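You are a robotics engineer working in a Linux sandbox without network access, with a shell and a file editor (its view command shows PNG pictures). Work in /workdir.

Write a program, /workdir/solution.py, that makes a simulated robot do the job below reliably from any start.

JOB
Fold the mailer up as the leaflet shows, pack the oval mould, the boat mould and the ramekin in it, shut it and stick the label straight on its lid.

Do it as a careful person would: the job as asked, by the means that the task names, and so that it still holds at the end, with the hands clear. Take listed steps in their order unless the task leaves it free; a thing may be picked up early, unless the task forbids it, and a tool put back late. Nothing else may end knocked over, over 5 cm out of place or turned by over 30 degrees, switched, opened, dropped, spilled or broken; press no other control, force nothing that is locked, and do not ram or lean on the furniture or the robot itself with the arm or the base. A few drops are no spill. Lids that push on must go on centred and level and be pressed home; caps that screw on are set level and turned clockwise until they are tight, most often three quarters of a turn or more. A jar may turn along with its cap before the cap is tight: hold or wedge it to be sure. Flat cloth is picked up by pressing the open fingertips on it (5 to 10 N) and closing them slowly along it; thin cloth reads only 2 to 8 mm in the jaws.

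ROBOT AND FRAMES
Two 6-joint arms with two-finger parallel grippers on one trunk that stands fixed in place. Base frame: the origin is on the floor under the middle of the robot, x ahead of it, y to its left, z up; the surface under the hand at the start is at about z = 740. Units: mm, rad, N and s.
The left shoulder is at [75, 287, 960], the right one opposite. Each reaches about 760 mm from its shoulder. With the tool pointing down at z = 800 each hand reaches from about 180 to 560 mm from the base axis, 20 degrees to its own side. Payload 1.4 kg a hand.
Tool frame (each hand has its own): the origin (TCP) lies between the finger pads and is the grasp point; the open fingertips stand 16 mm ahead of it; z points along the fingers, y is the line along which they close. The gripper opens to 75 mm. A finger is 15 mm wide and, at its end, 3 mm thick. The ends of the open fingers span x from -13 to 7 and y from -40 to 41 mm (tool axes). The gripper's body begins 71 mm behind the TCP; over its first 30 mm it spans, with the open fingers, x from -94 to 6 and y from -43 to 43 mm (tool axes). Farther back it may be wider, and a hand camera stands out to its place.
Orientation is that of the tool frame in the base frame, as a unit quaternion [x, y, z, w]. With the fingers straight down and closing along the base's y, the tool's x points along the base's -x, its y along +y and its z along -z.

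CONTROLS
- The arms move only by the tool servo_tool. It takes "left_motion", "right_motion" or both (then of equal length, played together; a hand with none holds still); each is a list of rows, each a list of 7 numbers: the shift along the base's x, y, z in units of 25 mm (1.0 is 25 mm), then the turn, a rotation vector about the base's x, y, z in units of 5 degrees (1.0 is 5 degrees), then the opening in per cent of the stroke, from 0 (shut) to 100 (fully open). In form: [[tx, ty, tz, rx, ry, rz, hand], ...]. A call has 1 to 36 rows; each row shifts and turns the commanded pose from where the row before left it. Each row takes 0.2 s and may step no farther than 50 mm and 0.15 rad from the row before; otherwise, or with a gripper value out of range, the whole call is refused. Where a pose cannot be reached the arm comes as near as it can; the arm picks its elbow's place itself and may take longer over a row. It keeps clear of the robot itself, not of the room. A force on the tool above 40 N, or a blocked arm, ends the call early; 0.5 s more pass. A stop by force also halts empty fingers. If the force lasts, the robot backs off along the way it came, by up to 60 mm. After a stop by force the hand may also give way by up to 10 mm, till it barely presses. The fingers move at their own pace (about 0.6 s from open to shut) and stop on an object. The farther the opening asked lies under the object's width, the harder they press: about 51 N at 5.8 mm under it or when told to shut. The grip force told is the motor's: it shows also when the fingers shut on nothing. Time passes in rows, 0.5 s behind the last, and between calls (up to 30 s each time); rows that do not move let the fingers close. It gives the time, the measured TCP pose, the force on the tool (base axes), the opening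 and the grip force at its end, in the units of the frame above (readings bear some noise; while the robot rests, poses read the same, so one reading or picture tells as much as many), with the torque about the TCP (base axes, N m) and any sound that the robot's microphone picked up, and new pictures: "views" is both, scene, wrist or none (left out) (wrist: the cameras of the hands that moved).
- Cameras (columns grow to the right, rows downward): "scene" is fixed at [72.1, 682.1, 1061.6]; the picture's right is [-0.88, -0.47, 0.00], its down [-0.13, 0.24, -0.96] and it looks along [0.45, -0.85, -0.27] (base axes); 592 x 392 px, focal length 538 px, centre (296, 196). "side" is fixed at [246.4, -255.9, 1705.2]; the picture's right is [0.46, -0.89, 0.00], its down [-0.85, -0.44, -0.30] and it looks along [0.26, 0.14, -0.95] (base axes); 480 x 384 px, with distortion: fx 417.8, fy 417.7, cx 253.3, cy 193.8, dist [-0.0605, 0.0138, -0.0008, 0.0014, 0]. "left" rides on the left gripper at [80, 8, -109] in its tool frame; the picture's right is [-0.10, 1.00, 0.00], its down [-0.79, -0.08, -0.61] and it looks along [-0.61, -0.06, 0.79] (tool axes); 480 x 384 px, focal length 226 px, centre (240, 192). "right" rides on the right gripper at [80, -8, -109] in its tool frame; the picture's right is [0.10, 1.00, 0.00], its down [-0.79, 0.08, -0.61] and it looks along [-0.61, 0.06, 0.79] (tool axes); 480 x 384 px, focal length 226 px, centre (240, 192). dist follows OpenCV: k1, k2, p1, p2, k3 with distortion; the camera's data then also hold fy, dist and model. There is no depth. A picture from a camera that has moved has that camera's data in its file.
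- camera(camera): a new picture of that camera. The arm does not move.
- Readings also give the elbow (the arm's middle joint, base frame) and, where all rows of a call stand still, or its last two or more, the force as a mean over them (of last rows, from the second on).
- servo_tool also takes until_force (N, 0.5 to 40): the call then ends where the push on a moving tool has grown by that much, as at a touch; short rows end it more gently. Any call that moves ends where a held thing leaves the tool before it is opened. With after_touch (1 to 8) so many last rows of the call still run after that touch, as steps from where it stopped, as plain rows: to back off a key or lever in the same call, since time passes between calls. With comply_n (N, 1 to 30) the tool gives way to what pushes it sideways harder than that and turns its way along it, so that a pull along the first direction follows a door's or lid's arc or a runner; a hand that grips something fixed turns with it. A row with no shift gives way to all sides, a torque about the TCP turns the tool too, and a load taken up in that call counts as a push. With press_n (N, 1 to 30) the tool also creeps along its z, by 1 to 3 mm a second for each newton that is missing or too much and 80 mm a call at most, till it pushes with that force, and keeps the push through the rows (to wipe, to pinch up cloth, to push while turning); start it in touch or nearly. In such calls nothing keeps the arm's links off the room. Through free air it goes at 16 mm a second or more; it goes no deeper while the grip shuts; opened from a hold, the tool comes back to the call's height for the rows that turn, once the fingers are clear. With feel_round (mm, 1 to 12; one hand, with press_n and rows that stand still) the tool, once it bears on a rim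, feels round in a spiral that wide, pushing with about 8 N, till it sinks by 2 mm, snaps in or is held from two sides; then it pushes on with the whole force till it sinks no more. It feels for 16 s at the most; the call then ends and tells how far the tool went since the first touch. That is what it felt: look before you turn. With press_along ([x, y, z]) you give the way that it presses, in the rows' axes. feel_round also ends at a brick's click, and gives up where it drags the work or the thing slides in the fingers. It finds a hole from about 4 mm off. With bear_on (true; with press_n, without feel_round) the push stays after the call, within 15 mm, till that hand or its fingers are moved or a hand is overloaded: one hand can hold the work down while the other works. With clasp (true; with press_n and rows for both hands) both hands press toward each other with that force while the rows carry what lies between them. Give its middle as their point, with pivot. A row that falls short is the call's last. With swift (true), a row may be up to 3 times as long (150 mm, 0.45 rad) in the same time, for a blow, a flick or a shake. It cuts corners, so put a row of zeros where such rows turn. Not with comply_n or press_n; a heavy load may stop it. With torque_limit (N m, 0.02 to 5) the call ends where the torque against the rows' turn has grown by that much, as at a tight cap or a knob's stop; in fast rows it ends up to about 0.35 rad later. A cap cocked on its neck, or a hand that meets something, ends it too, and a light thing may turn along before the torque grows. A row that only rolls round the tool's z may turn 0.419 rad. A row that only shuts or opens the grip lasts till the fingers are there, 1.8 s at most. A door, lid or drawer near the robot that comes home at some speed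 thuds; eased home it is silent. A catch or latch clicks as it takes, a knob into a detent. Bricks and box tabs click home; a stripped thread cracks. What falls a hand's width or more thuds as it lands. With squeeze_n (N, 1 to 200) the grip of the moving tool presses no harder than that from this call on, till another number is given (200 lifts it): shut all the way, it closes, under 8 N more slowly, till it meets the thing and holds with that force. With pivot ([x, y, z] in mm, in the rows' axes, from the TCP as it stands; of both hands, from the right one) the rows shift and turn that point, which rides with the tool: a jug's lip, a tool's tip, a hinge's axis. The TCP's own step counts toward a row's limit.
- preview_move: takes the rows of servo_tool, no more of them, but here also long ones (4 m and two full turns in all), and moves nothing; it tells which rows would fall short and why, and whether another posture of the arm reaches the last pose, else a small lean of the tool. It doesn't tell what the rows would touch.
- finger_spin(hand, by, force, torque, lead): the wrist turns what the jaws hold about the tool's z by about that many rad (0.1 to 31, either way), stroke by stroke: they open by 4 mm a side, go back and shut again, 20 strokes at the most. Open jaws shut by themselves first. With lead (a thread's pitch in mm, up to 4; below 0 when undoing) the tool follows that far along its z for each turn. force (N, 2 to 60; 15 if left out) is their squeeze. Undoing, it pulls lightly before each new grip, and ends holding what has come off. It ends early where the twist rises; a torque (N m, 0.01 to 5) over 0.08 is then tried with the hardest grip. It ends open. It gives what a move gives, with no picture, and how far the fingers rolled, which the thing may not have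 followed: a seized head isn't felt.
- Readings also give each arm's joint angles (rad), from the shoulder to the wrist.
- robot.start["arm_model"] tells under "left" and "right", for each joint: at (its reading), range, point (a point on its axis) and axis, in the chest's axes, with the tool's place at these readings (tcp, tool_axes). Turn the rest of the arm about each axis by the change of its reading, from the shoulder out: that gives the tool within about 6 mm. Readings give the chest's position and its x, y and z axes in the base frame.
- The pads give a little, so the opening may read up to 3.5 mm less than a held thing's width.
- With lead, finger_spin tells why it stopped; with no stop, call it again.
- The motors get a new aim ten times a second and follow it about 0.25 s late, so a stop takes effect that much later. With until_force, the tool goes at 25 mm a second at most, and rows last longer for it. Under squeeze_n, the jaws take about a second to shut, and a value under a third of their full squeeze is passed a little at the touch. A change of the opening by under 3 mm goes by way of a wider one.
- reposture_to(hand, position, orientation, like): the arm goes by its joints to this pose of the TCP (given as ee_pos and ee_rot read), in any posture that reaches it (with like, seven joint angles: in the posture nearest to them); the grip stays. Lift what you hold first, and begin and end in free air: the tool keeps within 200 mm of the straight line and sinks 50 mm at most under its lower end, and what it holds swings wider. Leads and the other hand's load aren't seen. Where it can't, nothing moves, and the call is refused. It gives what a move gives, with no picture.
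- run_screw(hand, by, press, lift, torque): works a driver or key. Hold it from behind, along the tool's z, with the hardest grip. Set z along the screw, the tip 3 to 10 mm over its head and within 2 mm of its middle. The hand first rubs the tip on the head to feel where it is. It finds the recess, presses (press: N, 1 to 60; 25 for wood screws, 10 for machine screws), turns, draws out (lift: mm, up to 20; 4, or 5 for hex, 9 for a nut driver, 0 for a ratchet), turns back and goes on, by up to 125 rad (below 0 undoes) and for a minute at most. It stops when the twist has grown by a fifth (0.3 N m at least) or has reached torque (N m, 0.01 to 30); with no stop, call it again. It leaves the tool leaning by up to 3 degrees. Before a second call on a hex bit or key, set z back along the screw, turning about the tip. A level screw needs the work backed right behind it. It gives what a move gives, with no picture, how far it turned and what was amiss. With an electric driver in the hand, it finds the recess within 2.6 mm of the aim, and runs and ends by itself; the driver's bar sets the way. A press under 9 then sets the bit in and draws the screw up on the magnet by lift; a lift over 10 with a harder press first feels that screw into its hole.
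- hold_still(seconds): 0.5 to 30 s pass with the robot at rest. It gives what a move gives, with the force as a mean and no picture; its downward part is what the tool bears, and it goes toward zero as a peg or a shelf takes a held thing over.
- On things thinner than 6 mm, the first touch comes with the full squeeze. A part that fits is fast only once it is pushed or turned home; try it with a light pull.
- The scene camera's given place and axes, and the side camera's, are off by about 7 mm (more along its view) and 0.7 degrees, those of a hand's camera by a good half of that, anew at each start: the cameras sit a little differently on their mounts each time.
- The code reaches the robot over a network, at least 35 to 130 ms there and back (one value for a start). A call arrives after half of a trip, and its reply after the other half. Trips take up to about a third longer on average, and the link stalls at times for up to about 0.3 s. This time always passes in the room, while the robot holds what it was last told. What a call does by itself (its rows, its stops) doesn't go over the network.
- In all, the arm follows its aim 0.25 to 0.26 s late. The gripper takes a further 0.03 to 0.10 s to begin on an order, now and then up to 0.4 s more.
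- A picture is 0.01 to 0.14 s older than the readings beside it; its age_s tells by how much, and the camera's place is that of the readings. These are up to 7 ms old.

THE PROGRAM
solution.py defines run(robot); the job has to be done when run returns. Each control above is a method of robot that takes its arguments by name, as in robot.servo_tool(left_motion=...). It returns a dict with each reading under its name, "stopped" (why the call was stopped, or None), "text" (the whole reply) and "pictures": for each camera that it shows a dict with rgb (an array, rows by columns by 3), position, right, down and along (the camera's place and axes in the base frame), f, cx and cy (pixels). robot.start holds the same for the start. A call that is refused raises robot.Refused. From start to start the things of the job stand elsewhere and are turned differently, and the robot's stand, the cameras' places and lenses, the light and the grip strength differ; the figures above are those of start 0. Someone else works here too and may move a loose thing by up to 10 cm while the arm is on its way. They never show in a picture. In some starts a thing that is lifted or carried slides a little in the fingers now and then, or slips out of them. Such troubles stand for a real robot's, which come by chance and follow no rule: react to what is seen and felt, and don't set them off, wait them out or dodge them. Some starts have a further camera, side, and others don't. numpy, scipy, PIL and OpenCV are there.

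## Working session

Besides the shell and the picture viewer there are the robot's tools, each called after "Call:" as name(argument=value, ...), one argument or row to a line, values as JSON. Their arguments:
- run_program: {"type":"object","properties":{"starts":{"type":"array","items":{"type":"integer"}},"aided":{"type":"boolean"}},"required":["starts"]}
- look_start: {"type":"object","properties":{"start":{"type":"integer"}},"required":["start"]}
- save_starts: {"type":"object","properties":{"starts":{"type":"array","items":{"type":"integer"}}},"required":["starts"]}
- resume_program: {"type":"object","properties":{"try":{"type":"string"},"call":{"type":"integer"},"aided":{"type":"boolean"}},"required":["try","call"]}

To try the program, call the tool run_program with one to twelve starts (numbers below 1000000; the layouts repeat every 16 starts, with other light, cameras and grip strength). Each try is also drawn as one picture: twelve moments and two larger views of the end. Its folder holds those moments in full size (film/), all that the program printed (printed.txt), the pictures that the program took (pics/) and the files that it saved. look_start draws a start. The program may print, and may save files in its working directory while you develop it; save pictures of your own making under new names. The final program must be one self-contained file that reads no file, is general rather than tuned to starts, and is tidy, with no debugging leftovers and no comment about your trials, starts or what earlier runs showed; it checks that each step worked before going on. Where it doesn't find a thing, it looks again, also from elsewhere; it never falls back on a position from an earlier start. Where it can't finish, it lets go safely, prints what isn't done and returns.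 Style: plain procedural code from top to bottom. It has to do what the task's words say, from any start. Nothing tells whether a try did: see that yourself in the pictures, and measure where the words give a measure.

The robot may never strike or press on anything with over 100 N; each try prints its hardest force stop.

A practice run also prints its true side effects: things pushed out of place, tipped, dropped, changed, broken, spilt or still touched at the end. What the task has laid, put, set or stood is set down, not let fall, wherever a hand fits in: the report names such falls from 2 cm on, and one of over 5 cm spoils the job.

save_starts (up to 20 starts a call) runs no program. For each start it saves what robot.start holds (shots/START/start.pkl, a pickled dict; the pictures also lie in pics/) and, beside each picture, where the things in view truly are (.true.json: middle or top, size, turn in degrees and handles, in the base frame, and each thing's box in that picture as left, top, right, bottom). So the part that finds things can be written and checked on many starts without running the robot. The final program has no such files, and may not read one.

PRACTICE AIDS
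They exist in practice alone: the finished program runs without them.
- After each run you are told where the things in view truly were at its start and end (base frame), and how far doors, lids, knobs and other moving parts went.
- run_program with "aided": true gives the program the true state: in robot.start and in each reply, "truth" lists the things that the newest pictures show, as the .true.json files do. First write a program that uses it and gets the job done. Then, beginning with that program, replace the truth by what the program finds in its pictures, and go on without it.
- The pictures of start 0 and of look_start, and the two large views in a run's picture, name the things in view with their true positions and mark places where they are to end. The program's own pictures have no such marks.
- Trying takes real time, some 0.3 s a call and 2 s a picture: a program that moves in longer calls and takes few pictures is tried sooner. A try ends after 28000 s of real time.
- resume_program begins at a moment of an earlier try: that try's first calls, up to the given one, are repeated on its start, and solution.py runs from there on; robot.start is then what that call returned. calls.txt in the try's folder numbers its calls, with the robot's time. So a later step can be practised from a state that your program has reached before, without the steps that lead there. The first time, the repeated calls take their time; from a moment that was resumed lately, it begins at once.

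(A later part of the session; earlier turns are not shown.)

View /workdir/runs/122_start173/film.png

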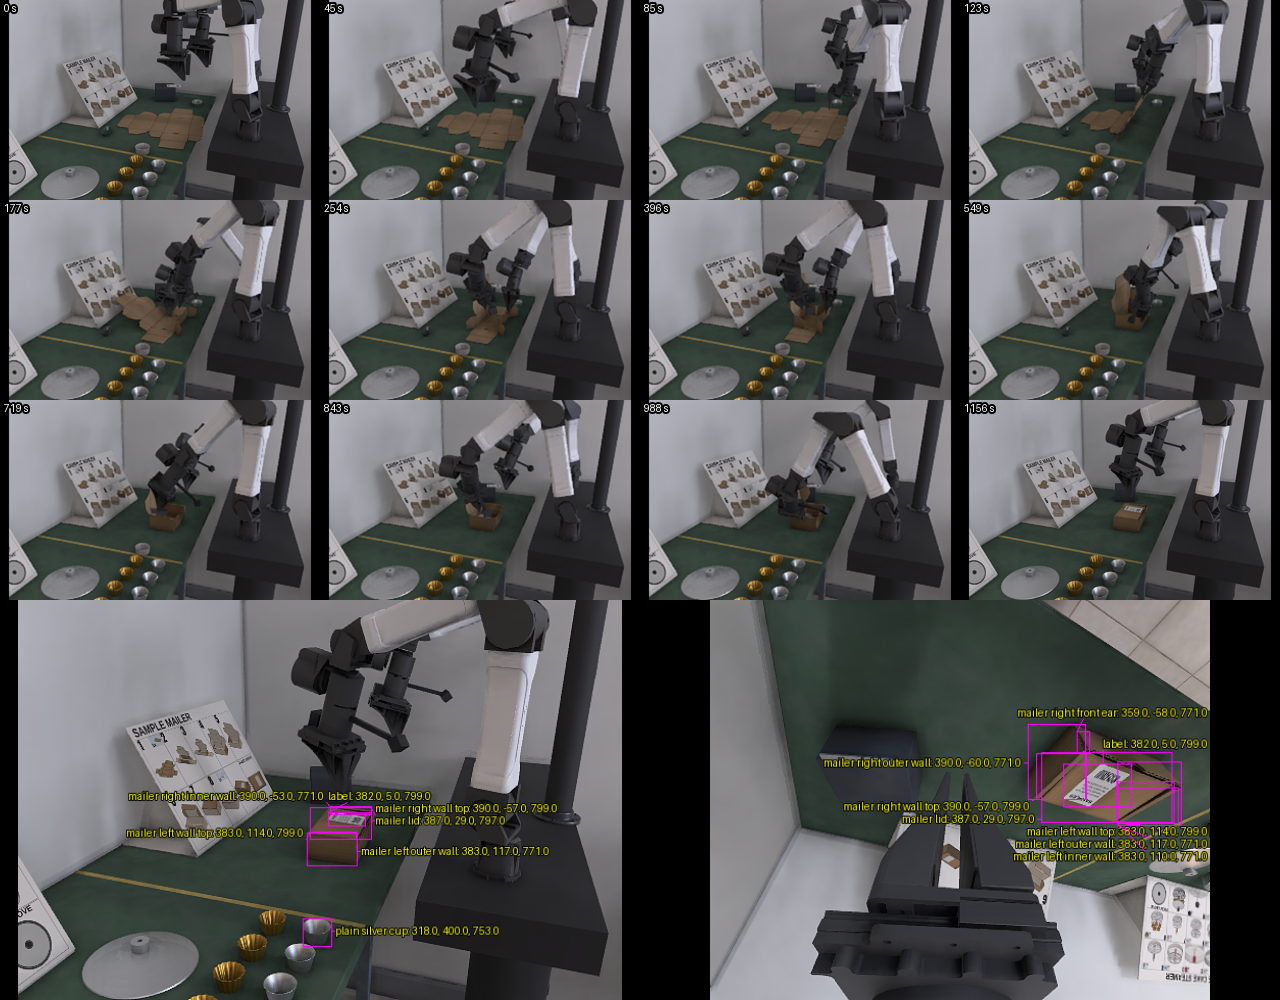

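View /workdir/runs/122_start176/film.png

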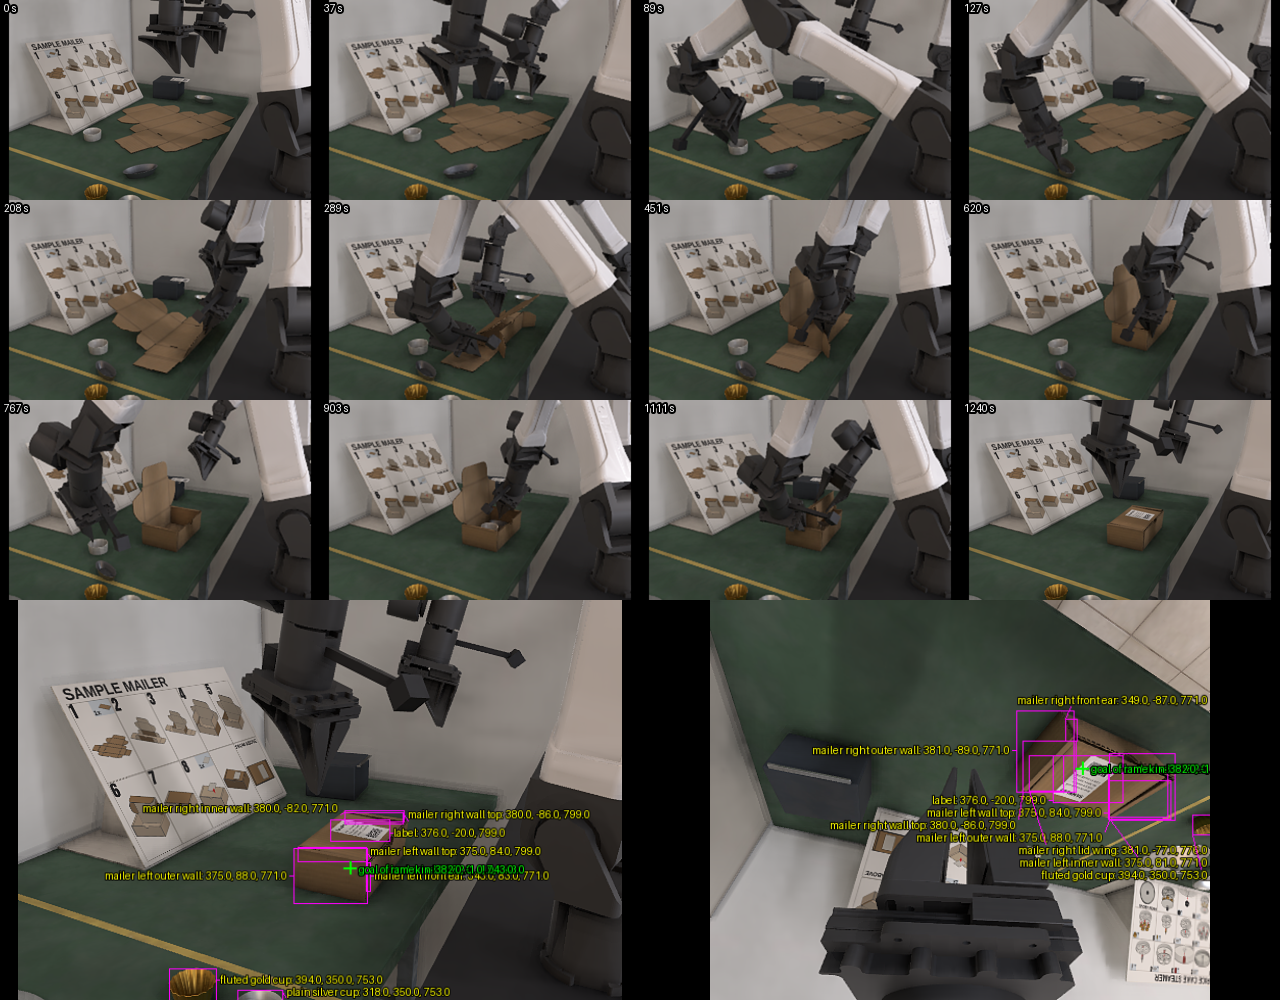

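View /workdir/runs/122_start177/film.png

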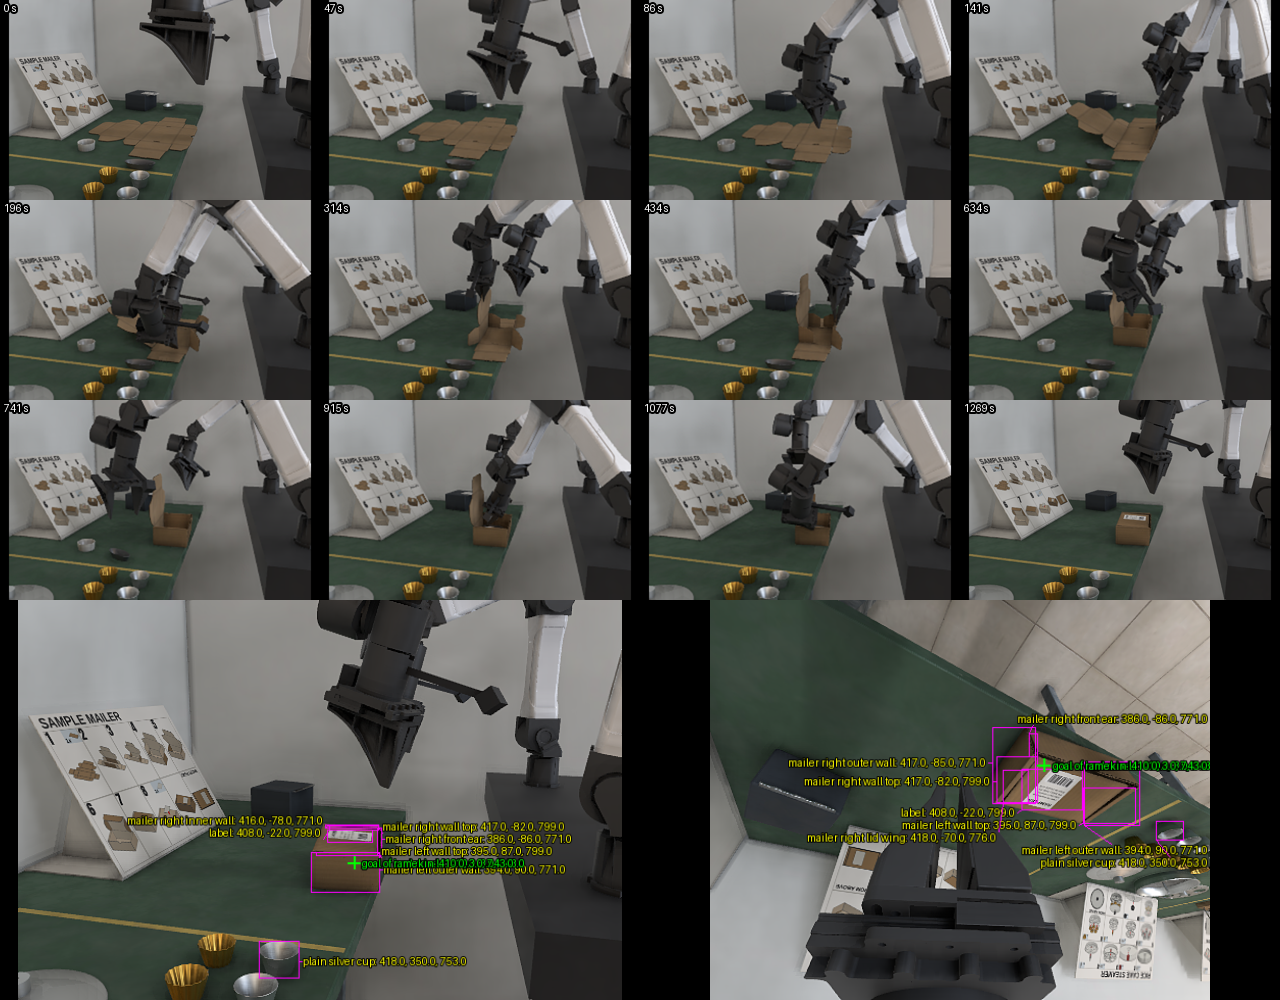

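```bash
cd /workdir && for s in 173 176; do echo == $s; cat runs/122_start$s/printed.txt | tail -20; ls runs/122_start$s/pics | grep png | tail -60 | tr '\n' ' '; echo; done
```

```text
== 173
The mailer is folded, packed, shut and labelled.
109_right.png 143_left.png 174_right.png 189_left.png 198_right.png 209_right.png 216_right.png 224_left.png 236_left.png 245_right.png 255_right.png 262_right.png 272_left.png 283_left.png 294_left.png 317_left.png 325_left.png 335_right.png 346_right.png 371_right.png 379_right.png 383_right.png 386_right.png 390_right.png 402_left.png 406_right.png 420_right.png 425_left.png 429_left.png 432_left.png 435_left.png 438_left.png 455_left.png 458_left.png 461_left.png 471_right.png 475_left.png 487_left.png 491_left.png 494_left.png 498_left.png 508_right.png 512_left.png 524_left.png 550_right.png 557_left.png 574_left.png 582_left.png 589_right.png 606_right.png 613_left.png 624_right.png 640_right.png 676_right.png 685_right.png 689_right.png 698_right.png 702_left.png 714_left.png 734_left.png 
== 176
The mailer is folded, packed, shut and labelled.
103_left.png 118_left.png 135_left.png 160_right.png 166_right.png 198_left.png 231_right.png 243_left.png 252_right.png 264_right.png 271_right.png 278_left.png 290_left.png 299_right.png 309_right.png 316_right.png 325_left.png 337_left.png 348_left.png 372_left.png 379_left.png 389_right.png 400_right.png 427_right.png 435_right.png 443_right.png 446_right.png 449_right.png 459_left.png 463_right.png 478_right.png 483_left.png 487_left.png 491_left.png 496_left.png 506_right.png 510_left.png 525_left.png 529_left.png 532_left.png 535_left.png 544_right.png 548_left.png 566_left.png 587_right.png 595_left.png 613_left.png 620_left.png 628_right.png 648_right.png 654_left.png 670_right.png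 684_right.png 720_right.png 729_right.png 733_right.png 741_right.png 745_left.png 753_left.png 770_left.png 
```

```bash
cd /workdir && python3 -c "
from PIL import Image
fs=[('173',n) for n in ['524_left','550_right','557_left']]+[('176',n) for n in ['566_left','587_right','595_left']]
W=Image.new('RGB',(480*3,384*2))
for i,(s,n) in enumerate(fs):
    W.paste(Image.open(f'runs/122_start{s}/pics/{n}.png').convert('RGB'),(480*(i%3),384*(i//3)))
W.save('packed_check_122.png')
"
```

```text
(no output)
```

View /workdir/packed_check_122.png

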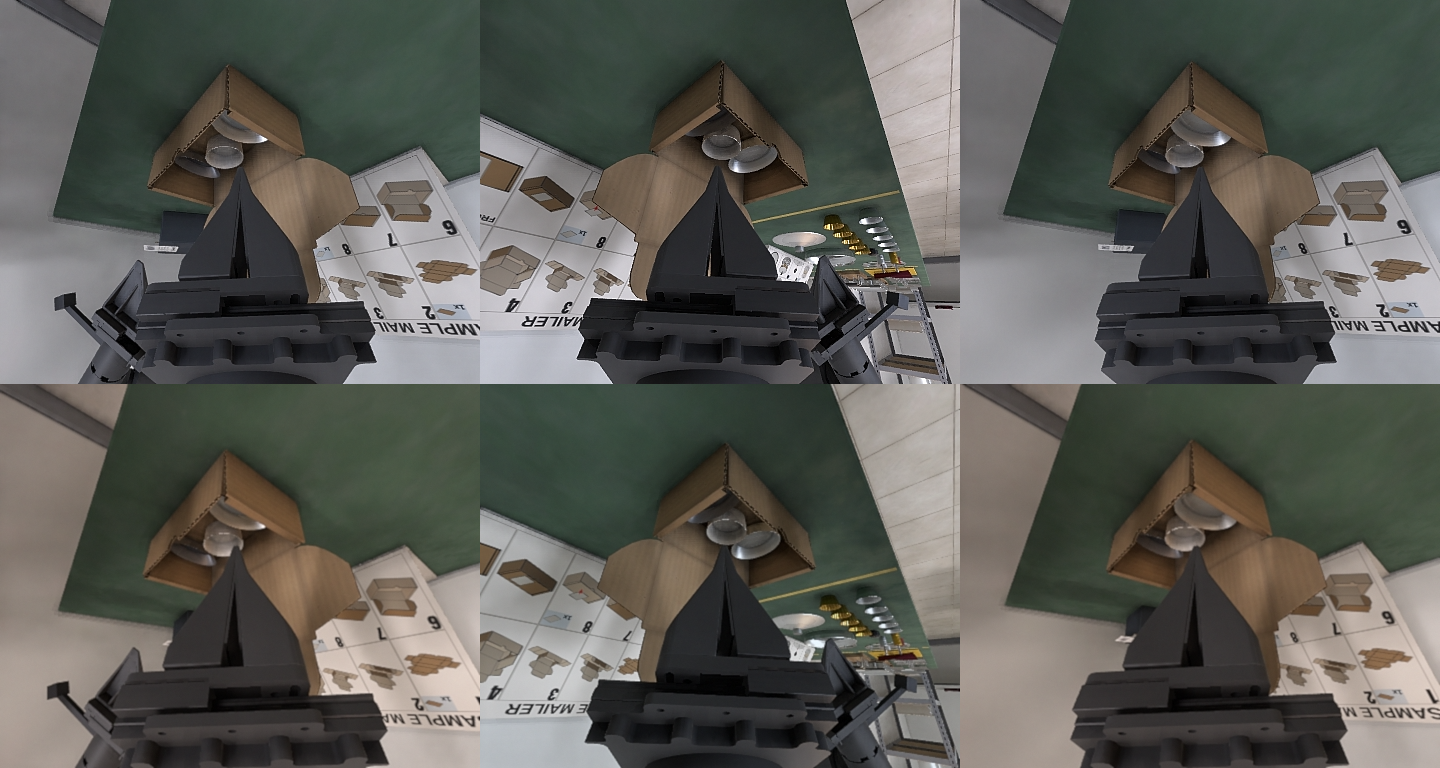

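Call:
run_program(
  starts=[178,179,180,181,194,195,196,197,186,193,182,190],
)

```text
start 178: the program ran to its end; ended at 1260 s after 722 calls; force stops 0; side effects: none; picture: runs/123_start178/film.png
truly, at the start (base frame, mm): mailer middle [351.0, 76.0, 741.0], turned -111.0 degrees; oval mould middle [383.0, -329.0, 749.0], turned -145.0 degrees; mailer inside top [355.0, 75.0, 743.0], turned -111.0 degrees; boat mould middle [555.0, 209.0, 748.0], turned -34.0 degrees; ramekin middle [365.0, 321.0, 751.0], turned 77.0 degrees; label middle [483.0, -357.0, 815.0], turned -72.0 degrees; mailer front wall middle [276.0, 105.0, 741.0], turned to 0.0 degrees (shut 90.0, open 0.0); mailer left front ear middle [315.0, 205.0, 741.0], turned to -0.0 degrees (shut 90.0, open 0.0); mailer left outer wall middle [393.0, 186.0, 741.0], turned to -0.0 degrees (shut 90.0, open 0.0); mailer left wall top middle [404.0, 216.0, 741.0], turned to -0.0 degrees (shut 90.0, open 0.0); mailer back wall middle [426.0, 48.0, 741.0], turned to -0.0 degrees (shut 90.0, open 0.0); mailer right inner wall middle [287.0, -93.0, 741.0], turned to -0.0 degrees (shut 90.0, open 0.0); mailer right wall top middle [298.0, -64.0, 741.0], turned to -0.0 degrees (shut 90.0, open 0.0); mailer right front ear middle [239.0, 4.0, 741.0], turned to -0.0 degrees (shut 90.0, open 0.0); mailer left back ear middle [463.0, 149.0, 741.0], turned to 0.0 degrees (shut 90.0, open 0.0); mailer right outer wall middle [309.0, -34.0, 741.0], turned to -0.0 degrees (shut 90.0, open 0.0)
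truly, at the end (base frame, mm): mailer middle [396.0, -13.0, 741.0], turned -89.0 degrees; oval mould middle [401.0, 29.0, 752.0], turned -87.0 degrees; mailer inside top [400.0, -13.0, 743.0], turned -89.0 degrees; boat mould middle [399.0, -64.0, 751.0], turned -109.0 degrees; ramekin middle [407.0, -22.0, 754.0], turned -8.0 degrees; label middle [396.0, -32.0, 799.0], turned -90.0 degrees; mailer right wall top middle [397.0, -98.0, 799.0], turned to 92.9 degrees (shut 90.0, open 0.0); mailer left wall top middle [395.0, 73.0, 799.0], turned to 93.7 degrees (shut 90.0, open 0.0); mailer right front ear middle [366.0, -98.0, 771.0], turned to 89.4 degrees (shut 90.0, open 0.0); mailer right outer wall middle [397.0, -101.0, 771.0], turned to 89.5 degrees (shut 90.0, open 0.0); mailer left front ear middle [363.0, 72.0, 771.0], turned to 89.4 degrees (shut 90.0, open 0.0); mailer left outer wall middle [395.0, 76.0, 771.0], turned to 89.5 degrees (shut 90.0, open 0.0); mailer right inner wall middle [397.0, -94.0, 771.0], turned to 86.4 degrees (shut 90.0, open 0.0); mailer right lid wing middle [398.0, -89.0, 776.0], turned to 93.1 degrees (shut 90.0, open 0.0); mailer left lid wing middle [396.0, 64.0, 776.0], turned to 91.8 degrees (shut 90.0, open 0.0); mailer left inner wall middle [395.0, 69.0, 771.0], turned to 85.5 degrees (shut 90.0, open 0.0)
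truly, parts that move: mailer front wall turns from 90 (shut) to 0 (open) degrees: 0 at the start, 0 to 161.4 on the way, 85.1 at the end; mailer left front ear turns from 90 (shut) to 0 (open) degrees: -0 at the start, -78.9 to 164.5 on the way, 89.4 at the end; mailer left outer wall turns from 90 (shut) to 0 (open) degrees: -0 at the start, -0.2 to 90.5 on the way, 89.5 at the end; mailer left wall top turns from 90 (shut) to 0 (open) degrees: -0 at the start, -0 to 99 on the way, 93.7 at the end; mailer back wall turns from 90 (shut) to 0 (open) degrees: -0 at the start, -0 to 162.2 on the way, 91.3 at the end; mailer right inner wall turns from 90 (shut) to 0 (open) degrees: -0 at the start, -0.1 to 111.1 on the way, 86.4 at the end; mailer right wall top turns from 90 (shut) to 0 (open) degrees: -0 at the start, -0 to 96.9 on the way, 92.9 at the end; mailer right front ear turns from 90 (shut) to 0 (open) degrees: -0 at the start, -78.9 to 164.7 on the way, 89.4 at the end
The mailer is folded, packed, shut and labelled.

start 179: the program ran to its end; ended at 1301 s after 714 calls; force stops 0; side effects: none; picture: runs/123_start179/film.png
truly, at the start (base frame, mm): mailer middle [403.0, -59.0, 741.0], turned -123.0 degrees; oval mould middle [344.0, -502.0, 749.0], turned 21.0 degrees; mailer inside top [406.0, -61.0, 743.0], turned -123.0 degrees; boat mould middle [375.0, 155.0, 748.0], turned -144.0 degrees; ramekin middle [597.0, 59.0, 751.0], turned 32.0 degrees; label middle [503.0, -471.0, 815.0], turned -82.0 degrees; plain silver cup middle [318.0, 400.0, 753.0], turned -154.0 degrees; plain silver cup middle [318.0, 325.0, 753.0], turned -141.0 degrees; plain silver cup middle [318.0, 475.0, 753.0], turned -167.0 degrees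; fluted gold cup middle [394.0, 400.0, 753.0], turned -154.0 degrees; fluted gold cup middle [394.0, 325.0, 753.0], turned -141.0 degrees; fluted gold cup middle [394.0, 475.0, 753.0], turned -167.0 degrees; plain silver cup middle [318.0, 250.0, 753.0], turned -128.0 degrees; fluted gold cup middle [394.0, 250.0, 753.0], turned -128.0 degrees; mailer right inner wall middle [304.0, -210.0, 741.0], turned to -0.0 degrees (shut 90.0, open 0.0); mailer right wall top middle [321.0, -184.0, 741.0], turned to -0.0 degrees (shut 90.0, open 0.0)
truly, at the end (base frame, mm): mailer middle [403.0, -35.0, 741.0], turned -90.0 degrees; oval mould middle [409.0, 4.0, 752.0], turned 93.0 degrees; mailer inside top [407.0, -35.0, 743.0], turned -90.0 degrees; boat mould middle [407.0, -90.0, 751.0], turned -103.0 degrees; ramekin middle [416.0, -48.0, 754.0], turned -93.0 degrees; label middle [401.0, -64.0, 799.0], turned -91.0 degrees; mailer right wall top middle [403.0, -120.0, 799.0], turned to 93.3 degrees (shut 90.0, open 0.0); plain silver cup middle [318.0, 250.0, 753.0], turned -128.0 degrees; mailer right front ear middle [371.0, -120.0, 771.0], turned to 89.4 degrees (shut 90.0, open 0.0); fluted gold cup middle [394.0, 250.0, 753.0], turned -128.0 degrees; mailer right outer wall middle [403.0, -124.0, 771.0], turned to 89.5 degrees (shut 90.0, open 0.0); mailer right lid wing middle [404.0, -111.0, 776.0], turned to 92.9 degrees (shut 90.0, open 0.0); mailer right inner wall middle [403.0, -117.0, 771.0], turned to 86.0 degrees (shut 90.0, open 0.0); plain silver cup middle [318.0, 325.0, 753.0], turned -141.0 degrees; fluted gold cup middle [394.0, 325.0, 753.0], turned -141.0 degrees; mailer left wall top middle [403.0, 50.0, 799.0], turned to 93.6 degrees (shut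 90.0, open 0.0)
truly, parts that move: mailer right inner wall turns from 90 (shut) to 0 (open) degrees: -0 at the start, -0 to 104.4 on the way, 86 at the end; mailer right wall top turns from 90 (shut) to 0 (open) degrees: -0 at the start, -0 to 97.5 on the way, 93.3 at the end; mailer right outer wall turns from 90 (shut) to 0 (open) degrees: -0 at the start, -0 to 89.8 on the way, 89.5 at the end; mailer left front ear turns from 90 (shut) to 0 (open) degrees: -0 at the start, -75.7 to 164.1 on the way, 89.4 at the end; mailer right front ear turns from 90 (shut) to 0 (open) degrees: -0 at the start, -75.7 to 164.9 on the way, 89.4 at the end; mailer right back ear turns from 90 (shut) to 0 (open) degrees: 0 at the start, -73.5 to 172 on the way, 89.5 at the end; mailer front wall turns from 90 (shut) to 0 (open) degrees: 0 at the start, 0 to 160.5 on the way, 85.1 at the end; mailer right lid wing turns from 90 (shut) to 0 (open) degrees: 0 at the start, -1.2 to 172 on the way, 92.9 at the end
The mailer is folded, packed, shut and labelled.

start 180: the program ran to its end; ended at 1300 s after 759 calls; force stops 0; side effects: none; picture: runs/123_start180/film.png
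truly, at the start (base frame, mm): mailer middle [435.0, 0.0, 741.0], turned -70.0 degrees; oval mould middle [453.0, -289.0, 749.0], turned 83.0 degrees; mailer inside top [439.0, 2.0, 743.0], turned -70.0 degrees; boat mould middle [370.0, 246.0, 748.0], turned 138.0 degrees; ramekin middle [561.0, 153.0, 754.0], turned -17.0 degrees; label middle [568.0, -385.0, 815.0], turned -93.0 degrees; mailer left front ear middle [324.0, 74.0, 741.0], turned to -0.0 degrees (shut 90.0, open 0.0); mailer left outer wall middle [394.0, 111.0, 741.0], turned to 0.0 degrees (shut 90.0, open 0.0); mailer left wall top middle [383.0, 141.0, 741.0], turned to 0.0 degrees (shut 90.0, open 0.0); mailer left inner wall middle [372.0, 170.0, 741.0], turned to 0.0 degrees (shut 90.0, open 0.0); mailer front wall middle [360.0, -27.0, 741.0], turned to -0.0 degrees (shut 90.0, open 0.0); mailer left back ear middle [472.0, 128.0, 741.0], turned to 0.0 degrees (shut 90.0, open 0.0); mailer back wall middle [511.0, 28.0, 741.0], turned to -0.0 degrees (shut 90.0, open 0.0); mailer right front ear middle [398.0, -128.0, 741.0], turned to -0.0 degrees (shut 90.0, open 0.0); mailer left lid wing middle [551.0, 148.0, 741.0], turned to -0.0 degrees (shut 90.0, open 0.0); mailer right outer wall middle [476.0, -110.0, 741.0], turned to -0.0 degrees (shut 90.0, open 0.0)
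truly, at the end (base frame, mm): mailer middle [378.0, 11.0, 741.0], turned -87.0 degrees; oval mould middle [382.0, 55.0, 752.0], turned 100.0 degrees; mailer inside top [382.0, 11.0, 743.0], turned -87.0 degrees; boat mould middle [387.0, -40.0, 751.0], turned 82.0 degrees; ramekin middle [392.0, 3.0, 754.0], turned 171.0 degrees; label middle [380.0, -3.0, 799.0], turned -87.0 degrees; mailer right wall top middle [382.0, -74.0, 799.0], turned to 92.8 degrees (shut 90.0, open 0.0); mailer left wall top middle [374.0, 96.0, 799.0], turned to 94.4 degrees (shut 90.0, open 0.0); mailer right front ear middle [351.0, -75.0, 771.0], turned to 89.4 degrees (shut 90.0, open 0.0); mailer right outer wall middle [383.0, -77.0, 771.0], turned to 89.5 degrees (shut 90.0, open 0.0); mailer left front ear middle [343.0, 95.0, 771.0], turned to 89.4 degrees (shut 90.0, open 0.0); plain silver cup middle [368.0, 350.0, 753.0], turned -128.0 degrees; mailer left outer wall middle [374.0, 100.0, 771.0], turned to 89.5 degrees (shut 90.0, open 0.0); mailer right inner wall middle [382.0, -70.0, 771.0], turned to 86.4 degrees (shut 90.0, open 0.0); mailer right lid wing middle [383.0, -65.0, 776.0], turned to 92.4 degrees (shut 90.0, open 0.0); mailer left lid wing middle [375.0, 88.0, 776.0], turned to 91.7 degrees (shut 90.0, open 0.0)
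truly, parts that move: mailer left front ear turns from 90 (shut) to 0 (open) degrees: -0 at the start, -78.9 to 164.9 on the way, 89.4 at the end; mailer left outer wall turns from 90 (shut) to 0 (open) degrees: 0 at the start, -0.2 to 90.4 on the way, 89.5 at the end; mailer left wall top turns from 90 (shut) to 0 (open) degrees: 0 at the start, 0 to 99.2 on the way, 94.4 at the end; mailer left inner wall turns from 90 (shut) to 0 (open) degrees: 0 at the start, -0.1 to 109.1 on the way, 84.8 at the end; mailer front wall turns from 90 (shut) to 0 (open) degrees: -0 at the start, -0 to 161.6 on the way, 85 at the end; mailer left back ear turns from 90 (shut) to 0 (open) degrees: 0 at the start, -46.3 to 172 on the way, 89.5 at the end; mailer back wall turns from 90 (shut) to 0 (open) degrees: -0 at the start, -0 to 160 on the way, 91.3 at the end; mailer right front ear turns from 90 (shut) to 0 (open) degrees: -0 at the start, -78.9 to 164.4 on the way, 89.4 at the end
The mailer is folded, packed, shut and labelled.

start 181: the program ran to its end; ended at 1230 s after 678 calls; force stops 0; side effects: none; picture: runs/123_start181/film.png
truly, at the start (base frame, mm): mailer middle [389.0, -88.0, 741.0], turned -85.0 degrees; oval mould middle [327.0, -413.0, 749.0], turned -169.0 degrees; mailer inside top [393.0, -88.0, 743.0], turned -85.0 degrees; boat mould middle [542.0, 178.0, 748.0], turned 101.0 degrees; ramekin middle [571.0, 95.0, 751.0], turned 87.0 degrees; label middle [509.0, -400.0, 815.0], turned -118.0 degrees; plain silver cup middle [318.0, 375.0, 753.0], turned -141.0 degrees; plain silver cup middle [318.0, 450.0, 753.0], turned -154.0 degrees; fluted gold cup middle [394.0, 375.0, 753.0], turned -141.0 degrees; fluted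 gold cup middle [394.0, 450.0, 753.0], turned -154.0 degrees; plain silver cup middle [318.0, 300.0, 753.0], turned -128.0 degrees; plain silver cup middle [318.0, 525.0, 753.0], turned -167.0 degrees; fluted gold cup middle [394.0, 300.0, 753.0], turned -128.0 degrees; fluted gold cup middle [394.0, 525.0, 753.0], turned -167.0 degrees; mailer right front ear middle [319.0, -202.0, 741.0], turned to -0.0 degrees (shut 90.0, open 0.0); mailer front wall middle [309.0, -95.0, 741.0], turned to 0.0 degrees (shut 90.0, open 0.0)
truly, at the end (base frame, mm): mailer middle [395.0, -36.0, 741.0], turned -89.0 degrees; oval mould middle [400.0, 8.0, 752.0], turned -81.0 degrees; mailer inside top [399.0, -36.0, 743.0], turned -89.0 degrees; boat mould middle [397.0, -86.0, 751.0], turned 82.0 degrees; ramekin middle [410.0, -44.0, 754.0], turned -97.0 degrees; label middle [390.0, -59.0, 799.0], turned -90.0 degrees; mailer right wall top middle [397.0, -121.0, 799.0], turned to 93.0 degrees (shut 90.0, open 0.0); mailer right front ear middle [365.0, -122.0, 771.0], turned to 89.4 degrees (shut 90.0, open 0.0); plain silver cup middle [318.0, 300.0, 753.0], turned -128.0 degrees; mailer right outer wall middle [397.0, -125.0, 771.0], turned to 89.5 degrees (shut 90.0, open 0.0); mailer right lid wing middle [397.0, -113.0, 776.0], turned to 92.0 degrees (shut 90.0, open 0.0); mailer right inner wall middle [397.0, -118.0, 771.0], turned to 86.3 degrees (shut 90.0, open 0.0); fluted gold cup middle [394.0, 300.0, 753.0], turned -128.0 degrees; plain silver cup middle [318.0, 375.0, 753.0], turned -141.0 degrees; mailer left wall top middle [394.0, 49.0, 799.0], turned to 94.4 degrees (shut 90.0, open 0.0); mailer lid middle [396.0, -36.0, 797.0], turned to 91.3 degrees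 (shut 90.0, open 0.0)
truly, parts that move: mailer right front ear turns from 90 (shut) to 0 (open) degrees: -0 at the start, -77.4 to 165 on the way, 89.4 at the end; mailer front wall turns from 90 (shut) to 0 (open) degrees: 0 at the start, 0 to 161 on the way, 85.7 at the end; mailer left inner wall turns from 90 (shut) to 0 (open) degrees: -0 at the start, -0.1 to 107.6 on the way, 84.9 at the end; mailer right wall top turns from 90 (shut) to 0 (open) degrees: -0 at the start, -0 to 98.9 on the way, 93 at the end; mailer right outer wall turns from 90 (shut) to 0 (open) degrees: -0 at the start, -0 to 90.2 on the way, 89.5 at the end; mailer left wall top turns from 90 (shut) to 0 (open) degrees: -0 at the start, -0 to 99.2 on the way, 94.4 at the end; mailer right inner wall turns from 90 (shut) to 0 (open) degrees: -0 at the start, -0 to 107.8 on the way, 86.3 at the end; mailer left front ear turns from 90 (shut) to 0 (open) degrees: -0 at the start, -77.4 to 164.9 on the way, 89.4 at the end
The mailer is folded, packed, shut and labelled.

start 194: the program ran to its end; ended at 1340 s after 749 calls; force stops 0; side effects: none; picture: runs/123_start194/film.png
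truly, at the start (base frame, mm): mailer middle [351.0, 76.0, 741.0], turned -111.0 degrees; oval mould middle [383.0, -329.0, 749.0], turned -145.0 degrees; mailer inside top [355.0, 75.0, 743.0], turned -111.0 degrees; boat mould middle [555.0, 209.0, 748.0], turned -34.0 degrees; ramekin middle [365.0, 321.0, 751.0], turned 77.0 degrees; label middle [483.0, -357.0, 815.0], turned -72.0 degrees; mailer right inner wall middle [287.0, -93.0, 741.0], turned to -0.0 degrees (shut 90.0, open 0.0); mailer front wall middle [276.0, 105.0, 741.0], turned to 0.0 degrees (shut 90.0, open 0.0); mailer right wall top middle [298.0, -64.0, 741.0], turned to -0.0 degrees (shut 90.0, open 0.0); mailer right outer wall middle [309.0, -34.0, 741.0], turned to -0.0 degrees (shut 90.0, open 0.0); mailer left front ear middle [315.0, 205.0, 741.0], turned to -0.0 degrees (shut 90.0, open 0.0); mailer right back ear middle [387.0, -52.0, 741.0], turned to 0.0 degrees (shut 90.0, open 0.0); mailer left outer wall middle [393.0, 186.0, 741.0], turned to -0.0 degrees (shut 90.0, open 0.0); mailer back wall middle [426.0, 48.0, 741.0], turned to -0.0 degrees (shut 90.0, open 0.0); mailer left wall top middle [404.0, 216.0, 741.0], turned to -0.0 degrees (shut 90.0, open 0.0); mailer right front ear middle [239.0, 4.0, 741.0], turned to -0.0 degrees (shut 90.0, open 0.0)
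truly, at the end (base frame, mm): mailer middle [398.0, -26.0, 741.0], turned -90.0 degrees; oval mould middle [402.0, 27.0, 752.0], turned -91.0 degrees; mailer inside top [402.0, -26.0, 743.0], turned -90.0 degrees; boat mould middle [372.0, -19.0, 751.0], turned -151.0 degrees; ramekin middle [421.0, -28.0, 754.0], turned -2.0 degrees; label middle [483.0, -357.0, 815.0], turned -72.0 degrees; mailer right lid wing middle [398.0, -102.0, 820.0], turned to 91.2 degrees (shut 90.0, open 0.0); mailer right wall top middle [399.0, -111.0, 799.0], turned to 91.9 degrees (shut 90.0, open 0.0); mailer left lid wing middle [397.0, 50.0, 820.0], turned to 92.2 degrees (shut 90.0, open 0.0); mailer right front ear middle [367.0, -111.0, 771.0], turned to 89.4 degrees (shut 90.0, open 0.0); mailer left wall top middle [398.0, 60.0, 799.0], turned to 93.0 degrees (shut 90.0, open 0.0); mailer right outer wall middle [399.0, -114.0, 771.0], turned to 89.5 degrees (shut 90.0, open 0.0); mailer right inner wall middle [399.0, -107.0, 771.0], turned to 87.4 degrees (shut 90.0, open 0.0); mailer tuck flap middle [355.0, -26.0, 858.0], turned to 72.7 degrees (shut 90.0, open 0.0); mailer left front ear middle [366.0, 59.0, 771.0], turned to 89.4 degrees (shut 90.0, open 0.0); mailer right back ear middle [427.0, -111.0, 769.0], turned to 89.5 degrees (shut 90.0, open 0.0)
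truly, parts that move: mailer right inner wall turns from 90 (shut) to 0 (open) degrees: -0 at the start, -0.1 to 110.7 on the way, 87.4 at the end; mailer front wall turns from 90 (shut) to 0 (open) degrees: 0 at the start, 0 to 161.5 on the way, 85.1 at the end; mailer right wall top turns from 90 (shut) to 0 (open) degrees: -0 at the start, -0 to 97.8 on the way, 91.9 at the end; mailer right outer wall turns from 90 (shut) to 0 (open) degrees: -0 at the start, -0.1 to 90.3 on the way, 89.5 at the end; mailer left front ear turns from 90 (shut) to 0 (open) degrees: -0 at the start, -78.9 to 164.2 on the way, 89.4 at the end; mailer right back ear turns from 90 (shut) to 0 (open) degrees: 0 at the start, -72 to 172 on the way, 89.5 at the end; mailer left outer wall turns from 90 (shut) to 0 (open) degrees: -0 at the start, -0.2 to 90.5 on the way, 89.5 at the end; mailer back wall turns from 90 (shut) to 0 (open) degrees: -0 at the start, -0 to 161.5 on the way, 91.3 at the end
Stopped: the box cannot be held down. Not done: shutting the lid, the label.

start 195: the program ran to its end; ended at 1271 s after 742 calls; force stops 0; side effects: none; picture: runs/123_start195/film.png
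truly, at the start (base frame, mm): mailer middle [403.0, -59.0, 741.0], turned -123.0 degrees; oval mould middle [344.0, -502.0, 749.0], turned 21.0 degrees; mailer inside top [406.0, -61.0, 743.0], turned -123.0 degrees; boat mould middle [375.0, 156.0, 748.0], turned -144.0 degrees; ramekin middle [597.0, 60.0, 751.0], turned 32.0 degrees; label middle [504.0, -471.0, 815.0], turned -82.0 degrees; plain silver cup middle [318.0, 400.0, 753.0], turned -154.0 degrees; plain silver cup middle [318.0, 325.0, 753.0], turned -141.0 degrees; plain silver cup middle [318.0, 475.0, 753.0], turned -167.0 degrees; fluted gold cup middle [394.0, 400.0, 753.0], turned -154.0 degrees; fluted gold cup middle [394.0, 325.0, 753.0], turned -141.0 degrees; fluted gold cup middle [394.0, 475.0, 753.0], turned -167.0 degrees; plain silver cup middle [318.0, 250.0, 753.0], turned -128.0 degrees; fluted gold cup middle [394.0, 250.0, 753.0], turned -128.0 degrees; mailer right inner wall middle [304.0, -210.0, 741.0], turned to -0.0 degrees (shut 90.0, open 0.0); mailer right wall top middle [321.0, -184.0, 741.0], turned to -0.0 degrees (shut 90.0, open 0.0)
truly, at the end (base frame, mm): mailer middle [398.0, -44.0, 741.0], turned -90.0 degrees; oval mould middle [407.0, -2.0, 752.0], turned 98.0 degrees; mailer inside top [402.0, -44.0, 743.0], turned -90.0 degrees; boat mould middle [397.0, -95.0, 751.0], turned -99.0 degrees; ramekin middle [413.0, -54.0, 754.0], turned -92.0 degrees; label middle [399.0, -65.0, 799.0], turned -91.0 degrees; mailer right wall top middle [398.0, -129.0, 799.0], turned to 93.1 degrees (shut 90.0, open 0.0); mailer right front ear middle [366.0, -129.0, 771.0], turned to 89.4 degrees (shut 90.0, open 0.0); plain silver cup middle [318.0, 250.0, 753.0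], turned -128.0 degrees; mailer right outer wall middle [398.0, -133.0, 771.0], turned to 89.5 degrees (shut 90.0, open 0.0); mailer right lid wing middle [399.0, -120.0, 776.0], turned to 93.2 degrees (shut 90.0, open 0.0); mailer right inner wall middle [398.0, -125.0, 771.0], turned to 86.2 degrees (shut 90.0, open 0.0); fluted gold cup middle [394.0, 250.0, 753.0], turned -128.0 degrees; mailer right back ear middle [426.0, -129.0, 769.0], turned to 89.5 degrees (shut 90.0, open 0.0); plain silver cup middle [318.0, 325.0, 753.0], turned -141.0 degrees; fluted gold cup middle [394.0, 325.0, 753.0], turned -141.0 degrees
truly, parts that move: mailer right inner wall turns from 90 (shut) to 0 (open) degrees: -0 at the start, -0.1 to 109.5 on the way, 86.2 at the end; mailer right wall top turns from 90 (shut) to 0 (open) degrees: -0 at the start, -0 to 99.1 on the way, 93.1 at the end; mailer right outer wall turns from 90 (shut) to 0 (open) degrees: -0 at the start, -0 to 90.4 on the way, 89.5 at the end; mailer left front ear turns from 90 (shut) to 0 (open) degrees: -0 at the start, -76.7 to 164.1 on the way, 89.4 at the end; mailer right front ear turns from 90 (shut) to 0 (open) degrees: -0 at the start, -76.7 to 164.4 on the way, 89.4 at the end; mailer right back ear turns from 90 (shut) to 0 (open) degrees: 0 at the start, -73.5 to 172 on the way, 89.5 at the end; mailer front wall turns from 90 (shut) to 0 (open) degrees: 0 at the start, 0 to 160.8 on the way, 84.7 at the end; mailer right lid wing turns from 90 (shut) to 0 (open) degrees: 0 at the start, 0 to 172 on the way, 93.2 at the end
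The mailer is folded, packed, shut and labelled.

start 196: the program ran to its end; ended at 1248 s after 734 calls; force stops 1, the hardest at 40 N; side effects: none; picture: runs/123_start196/film.png
truly, at the start (base frame, mm): mailer middle [435.0, 0.0, 741.0], turned -70.0 degrees; oval mould middle [453.0, -289.0, 749.0], turned 83.0 degrees; mailer inside top [439.0, 2.0, 743.0], turned -70.0 degrees; boat mould middle [370.0, 246.0, 748.0], turned 138.0 degrees; ramekin middle [561.0, 153.0, 754.0], turned -17.0 degrees; label middle [568.0, -385.0, 815.0], turned -93.0 degrees; mailer right front ear middle [398.0, -128.0, 741.0], turned to -0.0 degrees (shut 90.0, open 0.0); mailer right inner wall middle [498.0, -170.0, 741.0], turned to -0.0 degrees (shut 90.0, open 0.0); mailer right wall top middle [487.0, -140.0, 741.0], turned to -0.0 degrees (shut 90.0, open 0.0); mailer right outer wall middle [476.0, -110.0, 741.0], turned to -0.0 degrees (shut 90.0, open 0.0); plain silver cup middle [368.0, 425.0, 753.0], turned -141.0 degrees; plain silver cup middle [368.0, 500.0, 753.0], turned -154.0 degrees; plain silver cup middle [368.0, 350.0, 753.0], turned -128.0 degrees; mailer front wall middle [360.0, -27.0, 741.0], turned to -0.0 degrees (shut 90.0, open 0.0); plain silver cup middle [368.0, 575.0, 753.0], turned -167.0 degrees; fluted gold cup middle [444.0, 425.0, 753.0], turned -141.0 degrees
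truly, at the end (base frame, mm): mailer middle [386.0, 5.0, 741.0], turned -88.0 degrees; mailer inside top [390.0, 5.0, 743.0], turned -88.0 degrees; boat mould middle [389.0, -47.0, 751.0], turned 82.0 degrees; ramekin middle [399.0, -5.0, 754.0], turned 178.0 degrees; label middle [387.0, -15.0, 799.0], turned -88.0 degrees; mailer right wall top middle [389.0, -80.0, 799.0], turned to 94.1 degrees (shut 90.0, open 0.0); mailer left wall top middle [383.0, 90.0, 799.0], turned to 94.3 degrees (shut 90.0, open 0.0); mailer right front ear middle [358.0, -81.0, 771.0], turned to 89.4 degrees (shut 90.0, open 0.0); mailer right outer wall middle [389.0, -84.0, 771.0], turned to 89.5 degrees (shut 90.0, open 0.0); mailer right lid wing middle [390.0, -71.0, 776.0], turned to 91.8 degrees (shut 90.0, open 0.0); mailer right inner wall middle [389.0, -76.0, 771.0], turned to 85.2 degrees (shut 90.0, open 0.0); plain silver cup middle [368.0, 350.0, 753.0], turned -128.0 degrees; mailer left front ear middle [351.0, 89.0, 771.0], turned to 89.4 degrees (shut 90.0, open 0.0); mailer left outer wall middle [383.0, 93.0, 771.0], turned to 89.5 degrees (shut 90.0, open 0.0); mailer right back ear middle [418.0, -79.0, 769.0], turned to 89.5 degrees (shut 90.0, open 0.0); mailer left lid wing middle [384.0, 81.0, 776.0], turned to 91.1 degrees (shut 90.0, open 0.0)
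truly, parts that move: mailer right front ear turns from 90 (shut) to 0 (open) degrees: -0 at the start, -78.9 to 164.6 on the way, 89.4 at the end; mailer right inner wall turns from 90 (shut) to 0 (open) degrees: -0 at the start, -0.1 to 107.1 on the way, 85.2 at the end; mailer right wall top turns from 90 (shut) to 0 (open) degrees: -0 at the start, -0 to 99.2 on the way, 94.1 at the end; mailer right outer wall turns from 90 (shut) to 0 (open) degrees: -0 at the start, -0 to 90.4 on the way, 89.5 at the end; mailer front wall turns from 90 (shut) to 0 (open) degrees: -0 at the start, -0 to 161.4 on the way, 85 at the end; mailer left front ear turns from 90 (shut) to 0 (open) degrees: -0 at the start, -78.9 to 165.1 on the way, 89.4 at the end; mailer left inner wall turns from 90 (shut) to 0 (open) degrees: 0 at the start, -0.1 to 109.9 on the way, 85 at the end; mailer left wall top turns from 90 (shut) to 0 (open) degrees: 0 at the start, 0 to 97.6 on the way, 94.3 at the end
The mailer is folded, packed, shut and labelled.

start 197: the program ran to its end; ended at 1245 s after 693 calls; force stops 1, the hardest at 40 N; side effects: none; picture: runs/123_start197/film.png
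truly, at the start (base frame, mm): mailer middle [389.0, -88.0, 741.0], turned -85.0 degrees; oval mould middle [327.0, -413.0, 749.0], turned -169.0 degrees; mailer inside top [393.0, -88.0, 743.0], turned -85.0 degrees; boat mould middle [542.0, 178.0, 748.0], turned 101.0 degrees; ramekin middle [571.0, 95.0, 751.0], turned 87.0 degrees; label middle [509.0, -400.0, 815.0], turned -118.0 degrees; mailer right front ear middle [319.0, -202.0, 741.0], turned to -0.0 degrees (shut 90.0, open 0.0); mailer right wall top middle [401.0, -237.0, 741.0], turned to -0.0 degrees (shut 90.0, open 0.0); mailer right outer wall middle [399.0, -205.0, 741.0], turned to -0.0 degrees (shut 90.0, open 0.0); mailer right inner wall middle [404.0, -269.0, 741.0], turned to -0.0 degrees (shut 90.0, open 0.0); plain silver cup middle [318.0, 375.0, 753.0], turned -141.0 degrees; plain silver cup middle [318.0, 450.0, 753.0], turned -154.0 degrees; mailer front wall middle [309.0, -95.0, 741.0], turned to 0.0 degrees (shut 90.0, open 0.0); fluted gold cup middle [394.0, 375.0, 753.0], turned -141.0 degrees; fluted gold cup middle [394.0, 450.0, 753.0], turned -154.0 degrees; plain silver cup middle [318.0, 300.0, 753.0], turned -128.0 degrees
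truly, at the end (base frame, mm): mailer middle [398.0, -36.0, 741.0], turned -86.0 degrees; oval mould middle [401.0, 6.0, 752.0], turned -77.0 degrees; mailer inside top [402.0, -36.0, 743.0], turned -86.0 degrees; boat mould middle [405.0, -87.0, 751.0], turned 83.0 degrees; ramekin middle [415.0, -46.0, 754.0], turned -86.0 degrees; label middle [398.0, -57.0, 799.0], turned -87.0 degrees; mailer right wall top middle [405.0, -121.0, 799.0], turned to 93.2 degrees (shut 90.0, open 0.0); mailer right front ear middle [373.0, -124.0, 771.0], turned to 89.4 degrees (shut 90.0, open 0.0); plain silver cup middle [318.0, 300.0, 753.0], turned -128.0 degrees; mailer right outer wall middle [405.0, -125.0, 771.0], turned to 89.5 degrees (shut 90.0, open 0.0); mailer right lid wing middle [405.0, -113.0, 776.0], turned to 91.3 degrees (shut 90.0, open 0.0); mailer right inner wall middle [405.0, -118.0, 771.0], turned to 86.1 degrees (shut 90.0, open 0.0); fluted gold cup middle [394.0, 300.0, 753.0], turned -128.0 degrees; mailer right back ear middle [433.0, -119.0, 769.0], turned to 89.5 degrees (shut 90.0, open 0.0); mailer left wall top middle [392.0, 49.0, 799.0], turned to 94.2 degrees (shut 90.0, open 0.0); plain silver cup middle [318.0, 375.0, 753.0], turned -141.0 degrees
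truly, parts that move: mailer right front ear turns from 90 (shut) to 0 (open) degrees: -0 at the start, -69.8 to 161.8 on the way, 89.4 at the end; mailer right wall top turns from 90 (shut) to 0 (open) degrees: -0 at the start, -0 to 98.9 on the way, 93.2 at the end; mailer right outer wall turns from 90 (shut) to 0 (open) degrees: -0 at the start, -0 to 90.4 on the way, 89.5 at the end; mailer right inner wall turns from 90 (shut) to 0 (open) degrees: -0 at the start, -0.1 to 101.3 on the way, 86.1 at the end; mailer front wall turns from 90 (shut) to 0 (open) degrees: 0 at the start, 0 to 158.9 on the way, 85 at the end; mailer left inner wall turns from 90 (shut) to 0 (open) degrees: -0 at the start, -0.1 to 102.6 on the way, 85 at the end; mailer left wall top turns from 90 (shut) to 0 (open) degrees: -0 at the start, -0 to 98.3 on the way, 94.2 at the end; mailer left front ear turns from 90 (shut) to 0 (open) degrees: -0 at the start, -69.8 to 163.9 on the way, 89.4 at the end
The mailer is folded, packed, shut and labelled.

start 186: the program ran to its end; ended at 1318 s after 724 calls; force stops 0; side effects: none; picture: runs/123_start186/film.png
truly, at the start (base frame, mm): mailer middle [479.0, 9.0, 741.0], turned -100.0 degrees; oval mould middle [430.0, -268.0, 749.0], turned 3.0 degrees; mailer inside top [483.0, 8.0, 743.0], turned -100.0 degrees; boat mould middle [490.0, 304.0, 748.0], turned -69.0 degrees; ramekin middle [614.0, 239.0, 751.0], turned 30.0 degrees; label middle [553.0, -331.0, 815.0], turned -79.0 degrees; plain silver cup middle [418.0, 475.0, 753.0], turned -141.0 degrees; plain silver cup middle [418.0, 400.0, 753.0], turned -128.0 degrees; plain silver cup middle [418.0, 550.0, 753.0], turned -154.0 degrees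; mailer right front ear middle [383.0, -83.0, 741.0], turned to -0.0 degrees (shut 90.0, open 0.0); plain silver cup middle [418.0, 625.0, 753.0], turned -167.0 degrees; mailer right inner wall middle [448.0, -170.0, 741.0], turned to -0.0 degrees (shut 90.0, open 0.0); mailer right wall top middle [453.0, -139.0, 741.0], turned to -0.0 degrees (shut 90.0, open 0.0); fluted gold cup middle [494.0, 475.0, 753.0], turned -141.0 degrees; mailer right outer wall middle [459.0, -107.0, 741.0], turned to -0.0 degrees (shut 90.0, open 0.0); fluted gold cup middle [494.0, 400.0, 753.0], turned -128.0 degrees
truly, at the end (base frame, mm): mailer middle [408.0, -20.0, 741.0], turned -81.0 degrees; oval mould middle [405.0, 23.0, 752.0], turned 103.0 degrees; mailer inside top [412.0, -19.0, 743.0], turned -81.0 degrees; boat mould middle [414.0, -72.0, 751.0], turned -88.0 degrees; ramekin middle [421.0, -29.0, 754.0], turned -41.0 degrees; label middle [413.0, -43.0, 799.0], turned -81.0 degrees; mailer right wall top middle [421.0, -104.0, 799.0], turned to 92.5 degrees (shut 90.0, open 0.0); mailer right front ear middle [390.0, -109.0, 771.0], turned to 89.4 degrees (shut 90.0, open 0.0); mailer right outer wall middle [422.0, -107.0, 771.0], turned to 89.5 degrees (shut 90.0, open 0.0); mailer right lid wing middle [421.0, -95.0, 776.0], turned to 92.8 degrees (shut 90.0, open 0.0); mailer right inner wall middle [421.0, -100.0, 771.0], turned to 86.8 degrees (shut 90.0, open 0.0); mailer left wall top middle [395.0, 64.0, 799.0], turned to 93.3 degrees (shut 90.0, open 0.0); mailer right back ear middle [449.0, -99.0, 769.0], turned to 89.5 degrees (shut 90.0, open 0.0); mailer left front ear middle [363.0, 59.0, 771.0], turned to 89.4 degrees (shut 90.0, open 0.0); mailer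 left outer wall middle [394.0, 68.0, 771.0], turned to 89.5 degrees (shut 90.0, open 0.0); mailer left inner wall middle [395.0, 61.0, 771.0], turned to 86.0 degrees (shut 90.0, open 0.0)
truly, parts that move: mailer right front ear turns from 90 (shut) to 0 (open) degrees: -0 at the start, -78.8 to 164.6 on the way, 89.4 at the end; mailer right inner wall turns from 90 (shut) to 0 (open) degrees: -0 at the start, -0.1 to 106.7 on the way, 86.8 at the end; mailer right wall top turns from 90 (shut) to 0 (open) degrees: -0 at the start, -0 to 99.1 on the way, 92.5 at the end; mailer right outer wall turns from 90 (shut) to 0 (open) degrees: -0 at the start, -0.1 to 90.4 on the way, 89.5 at the end; mailer left front ear turns from 90 (shut) to 0 (open) degrees: -0 at the start, -78.8 to 164.1 on the way, 89.4 at the end; mailer front wall turns from 90 (shut) to 0 (open) degrees: 0 at the start, 0 to 161.3 on the way, 84.6 at the end; mailer left outer wall turns from 90 (shut) to 0 (open) degrees: -0 at the start, -0.2 to 90.5 on the way, 89.5 at the end; mailer left wall top turns from 90 (shut) to 0 (open) degrees: -0 at the start, -0 to 99.2 on the way, 93.3 at the end
The mailer is folded, packed, shut and labelled.

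start 193: the program ran to its end; ended at 1317 s after 737 calls; force stops 0; side effects: none; picture: runs/123_start193/film.png
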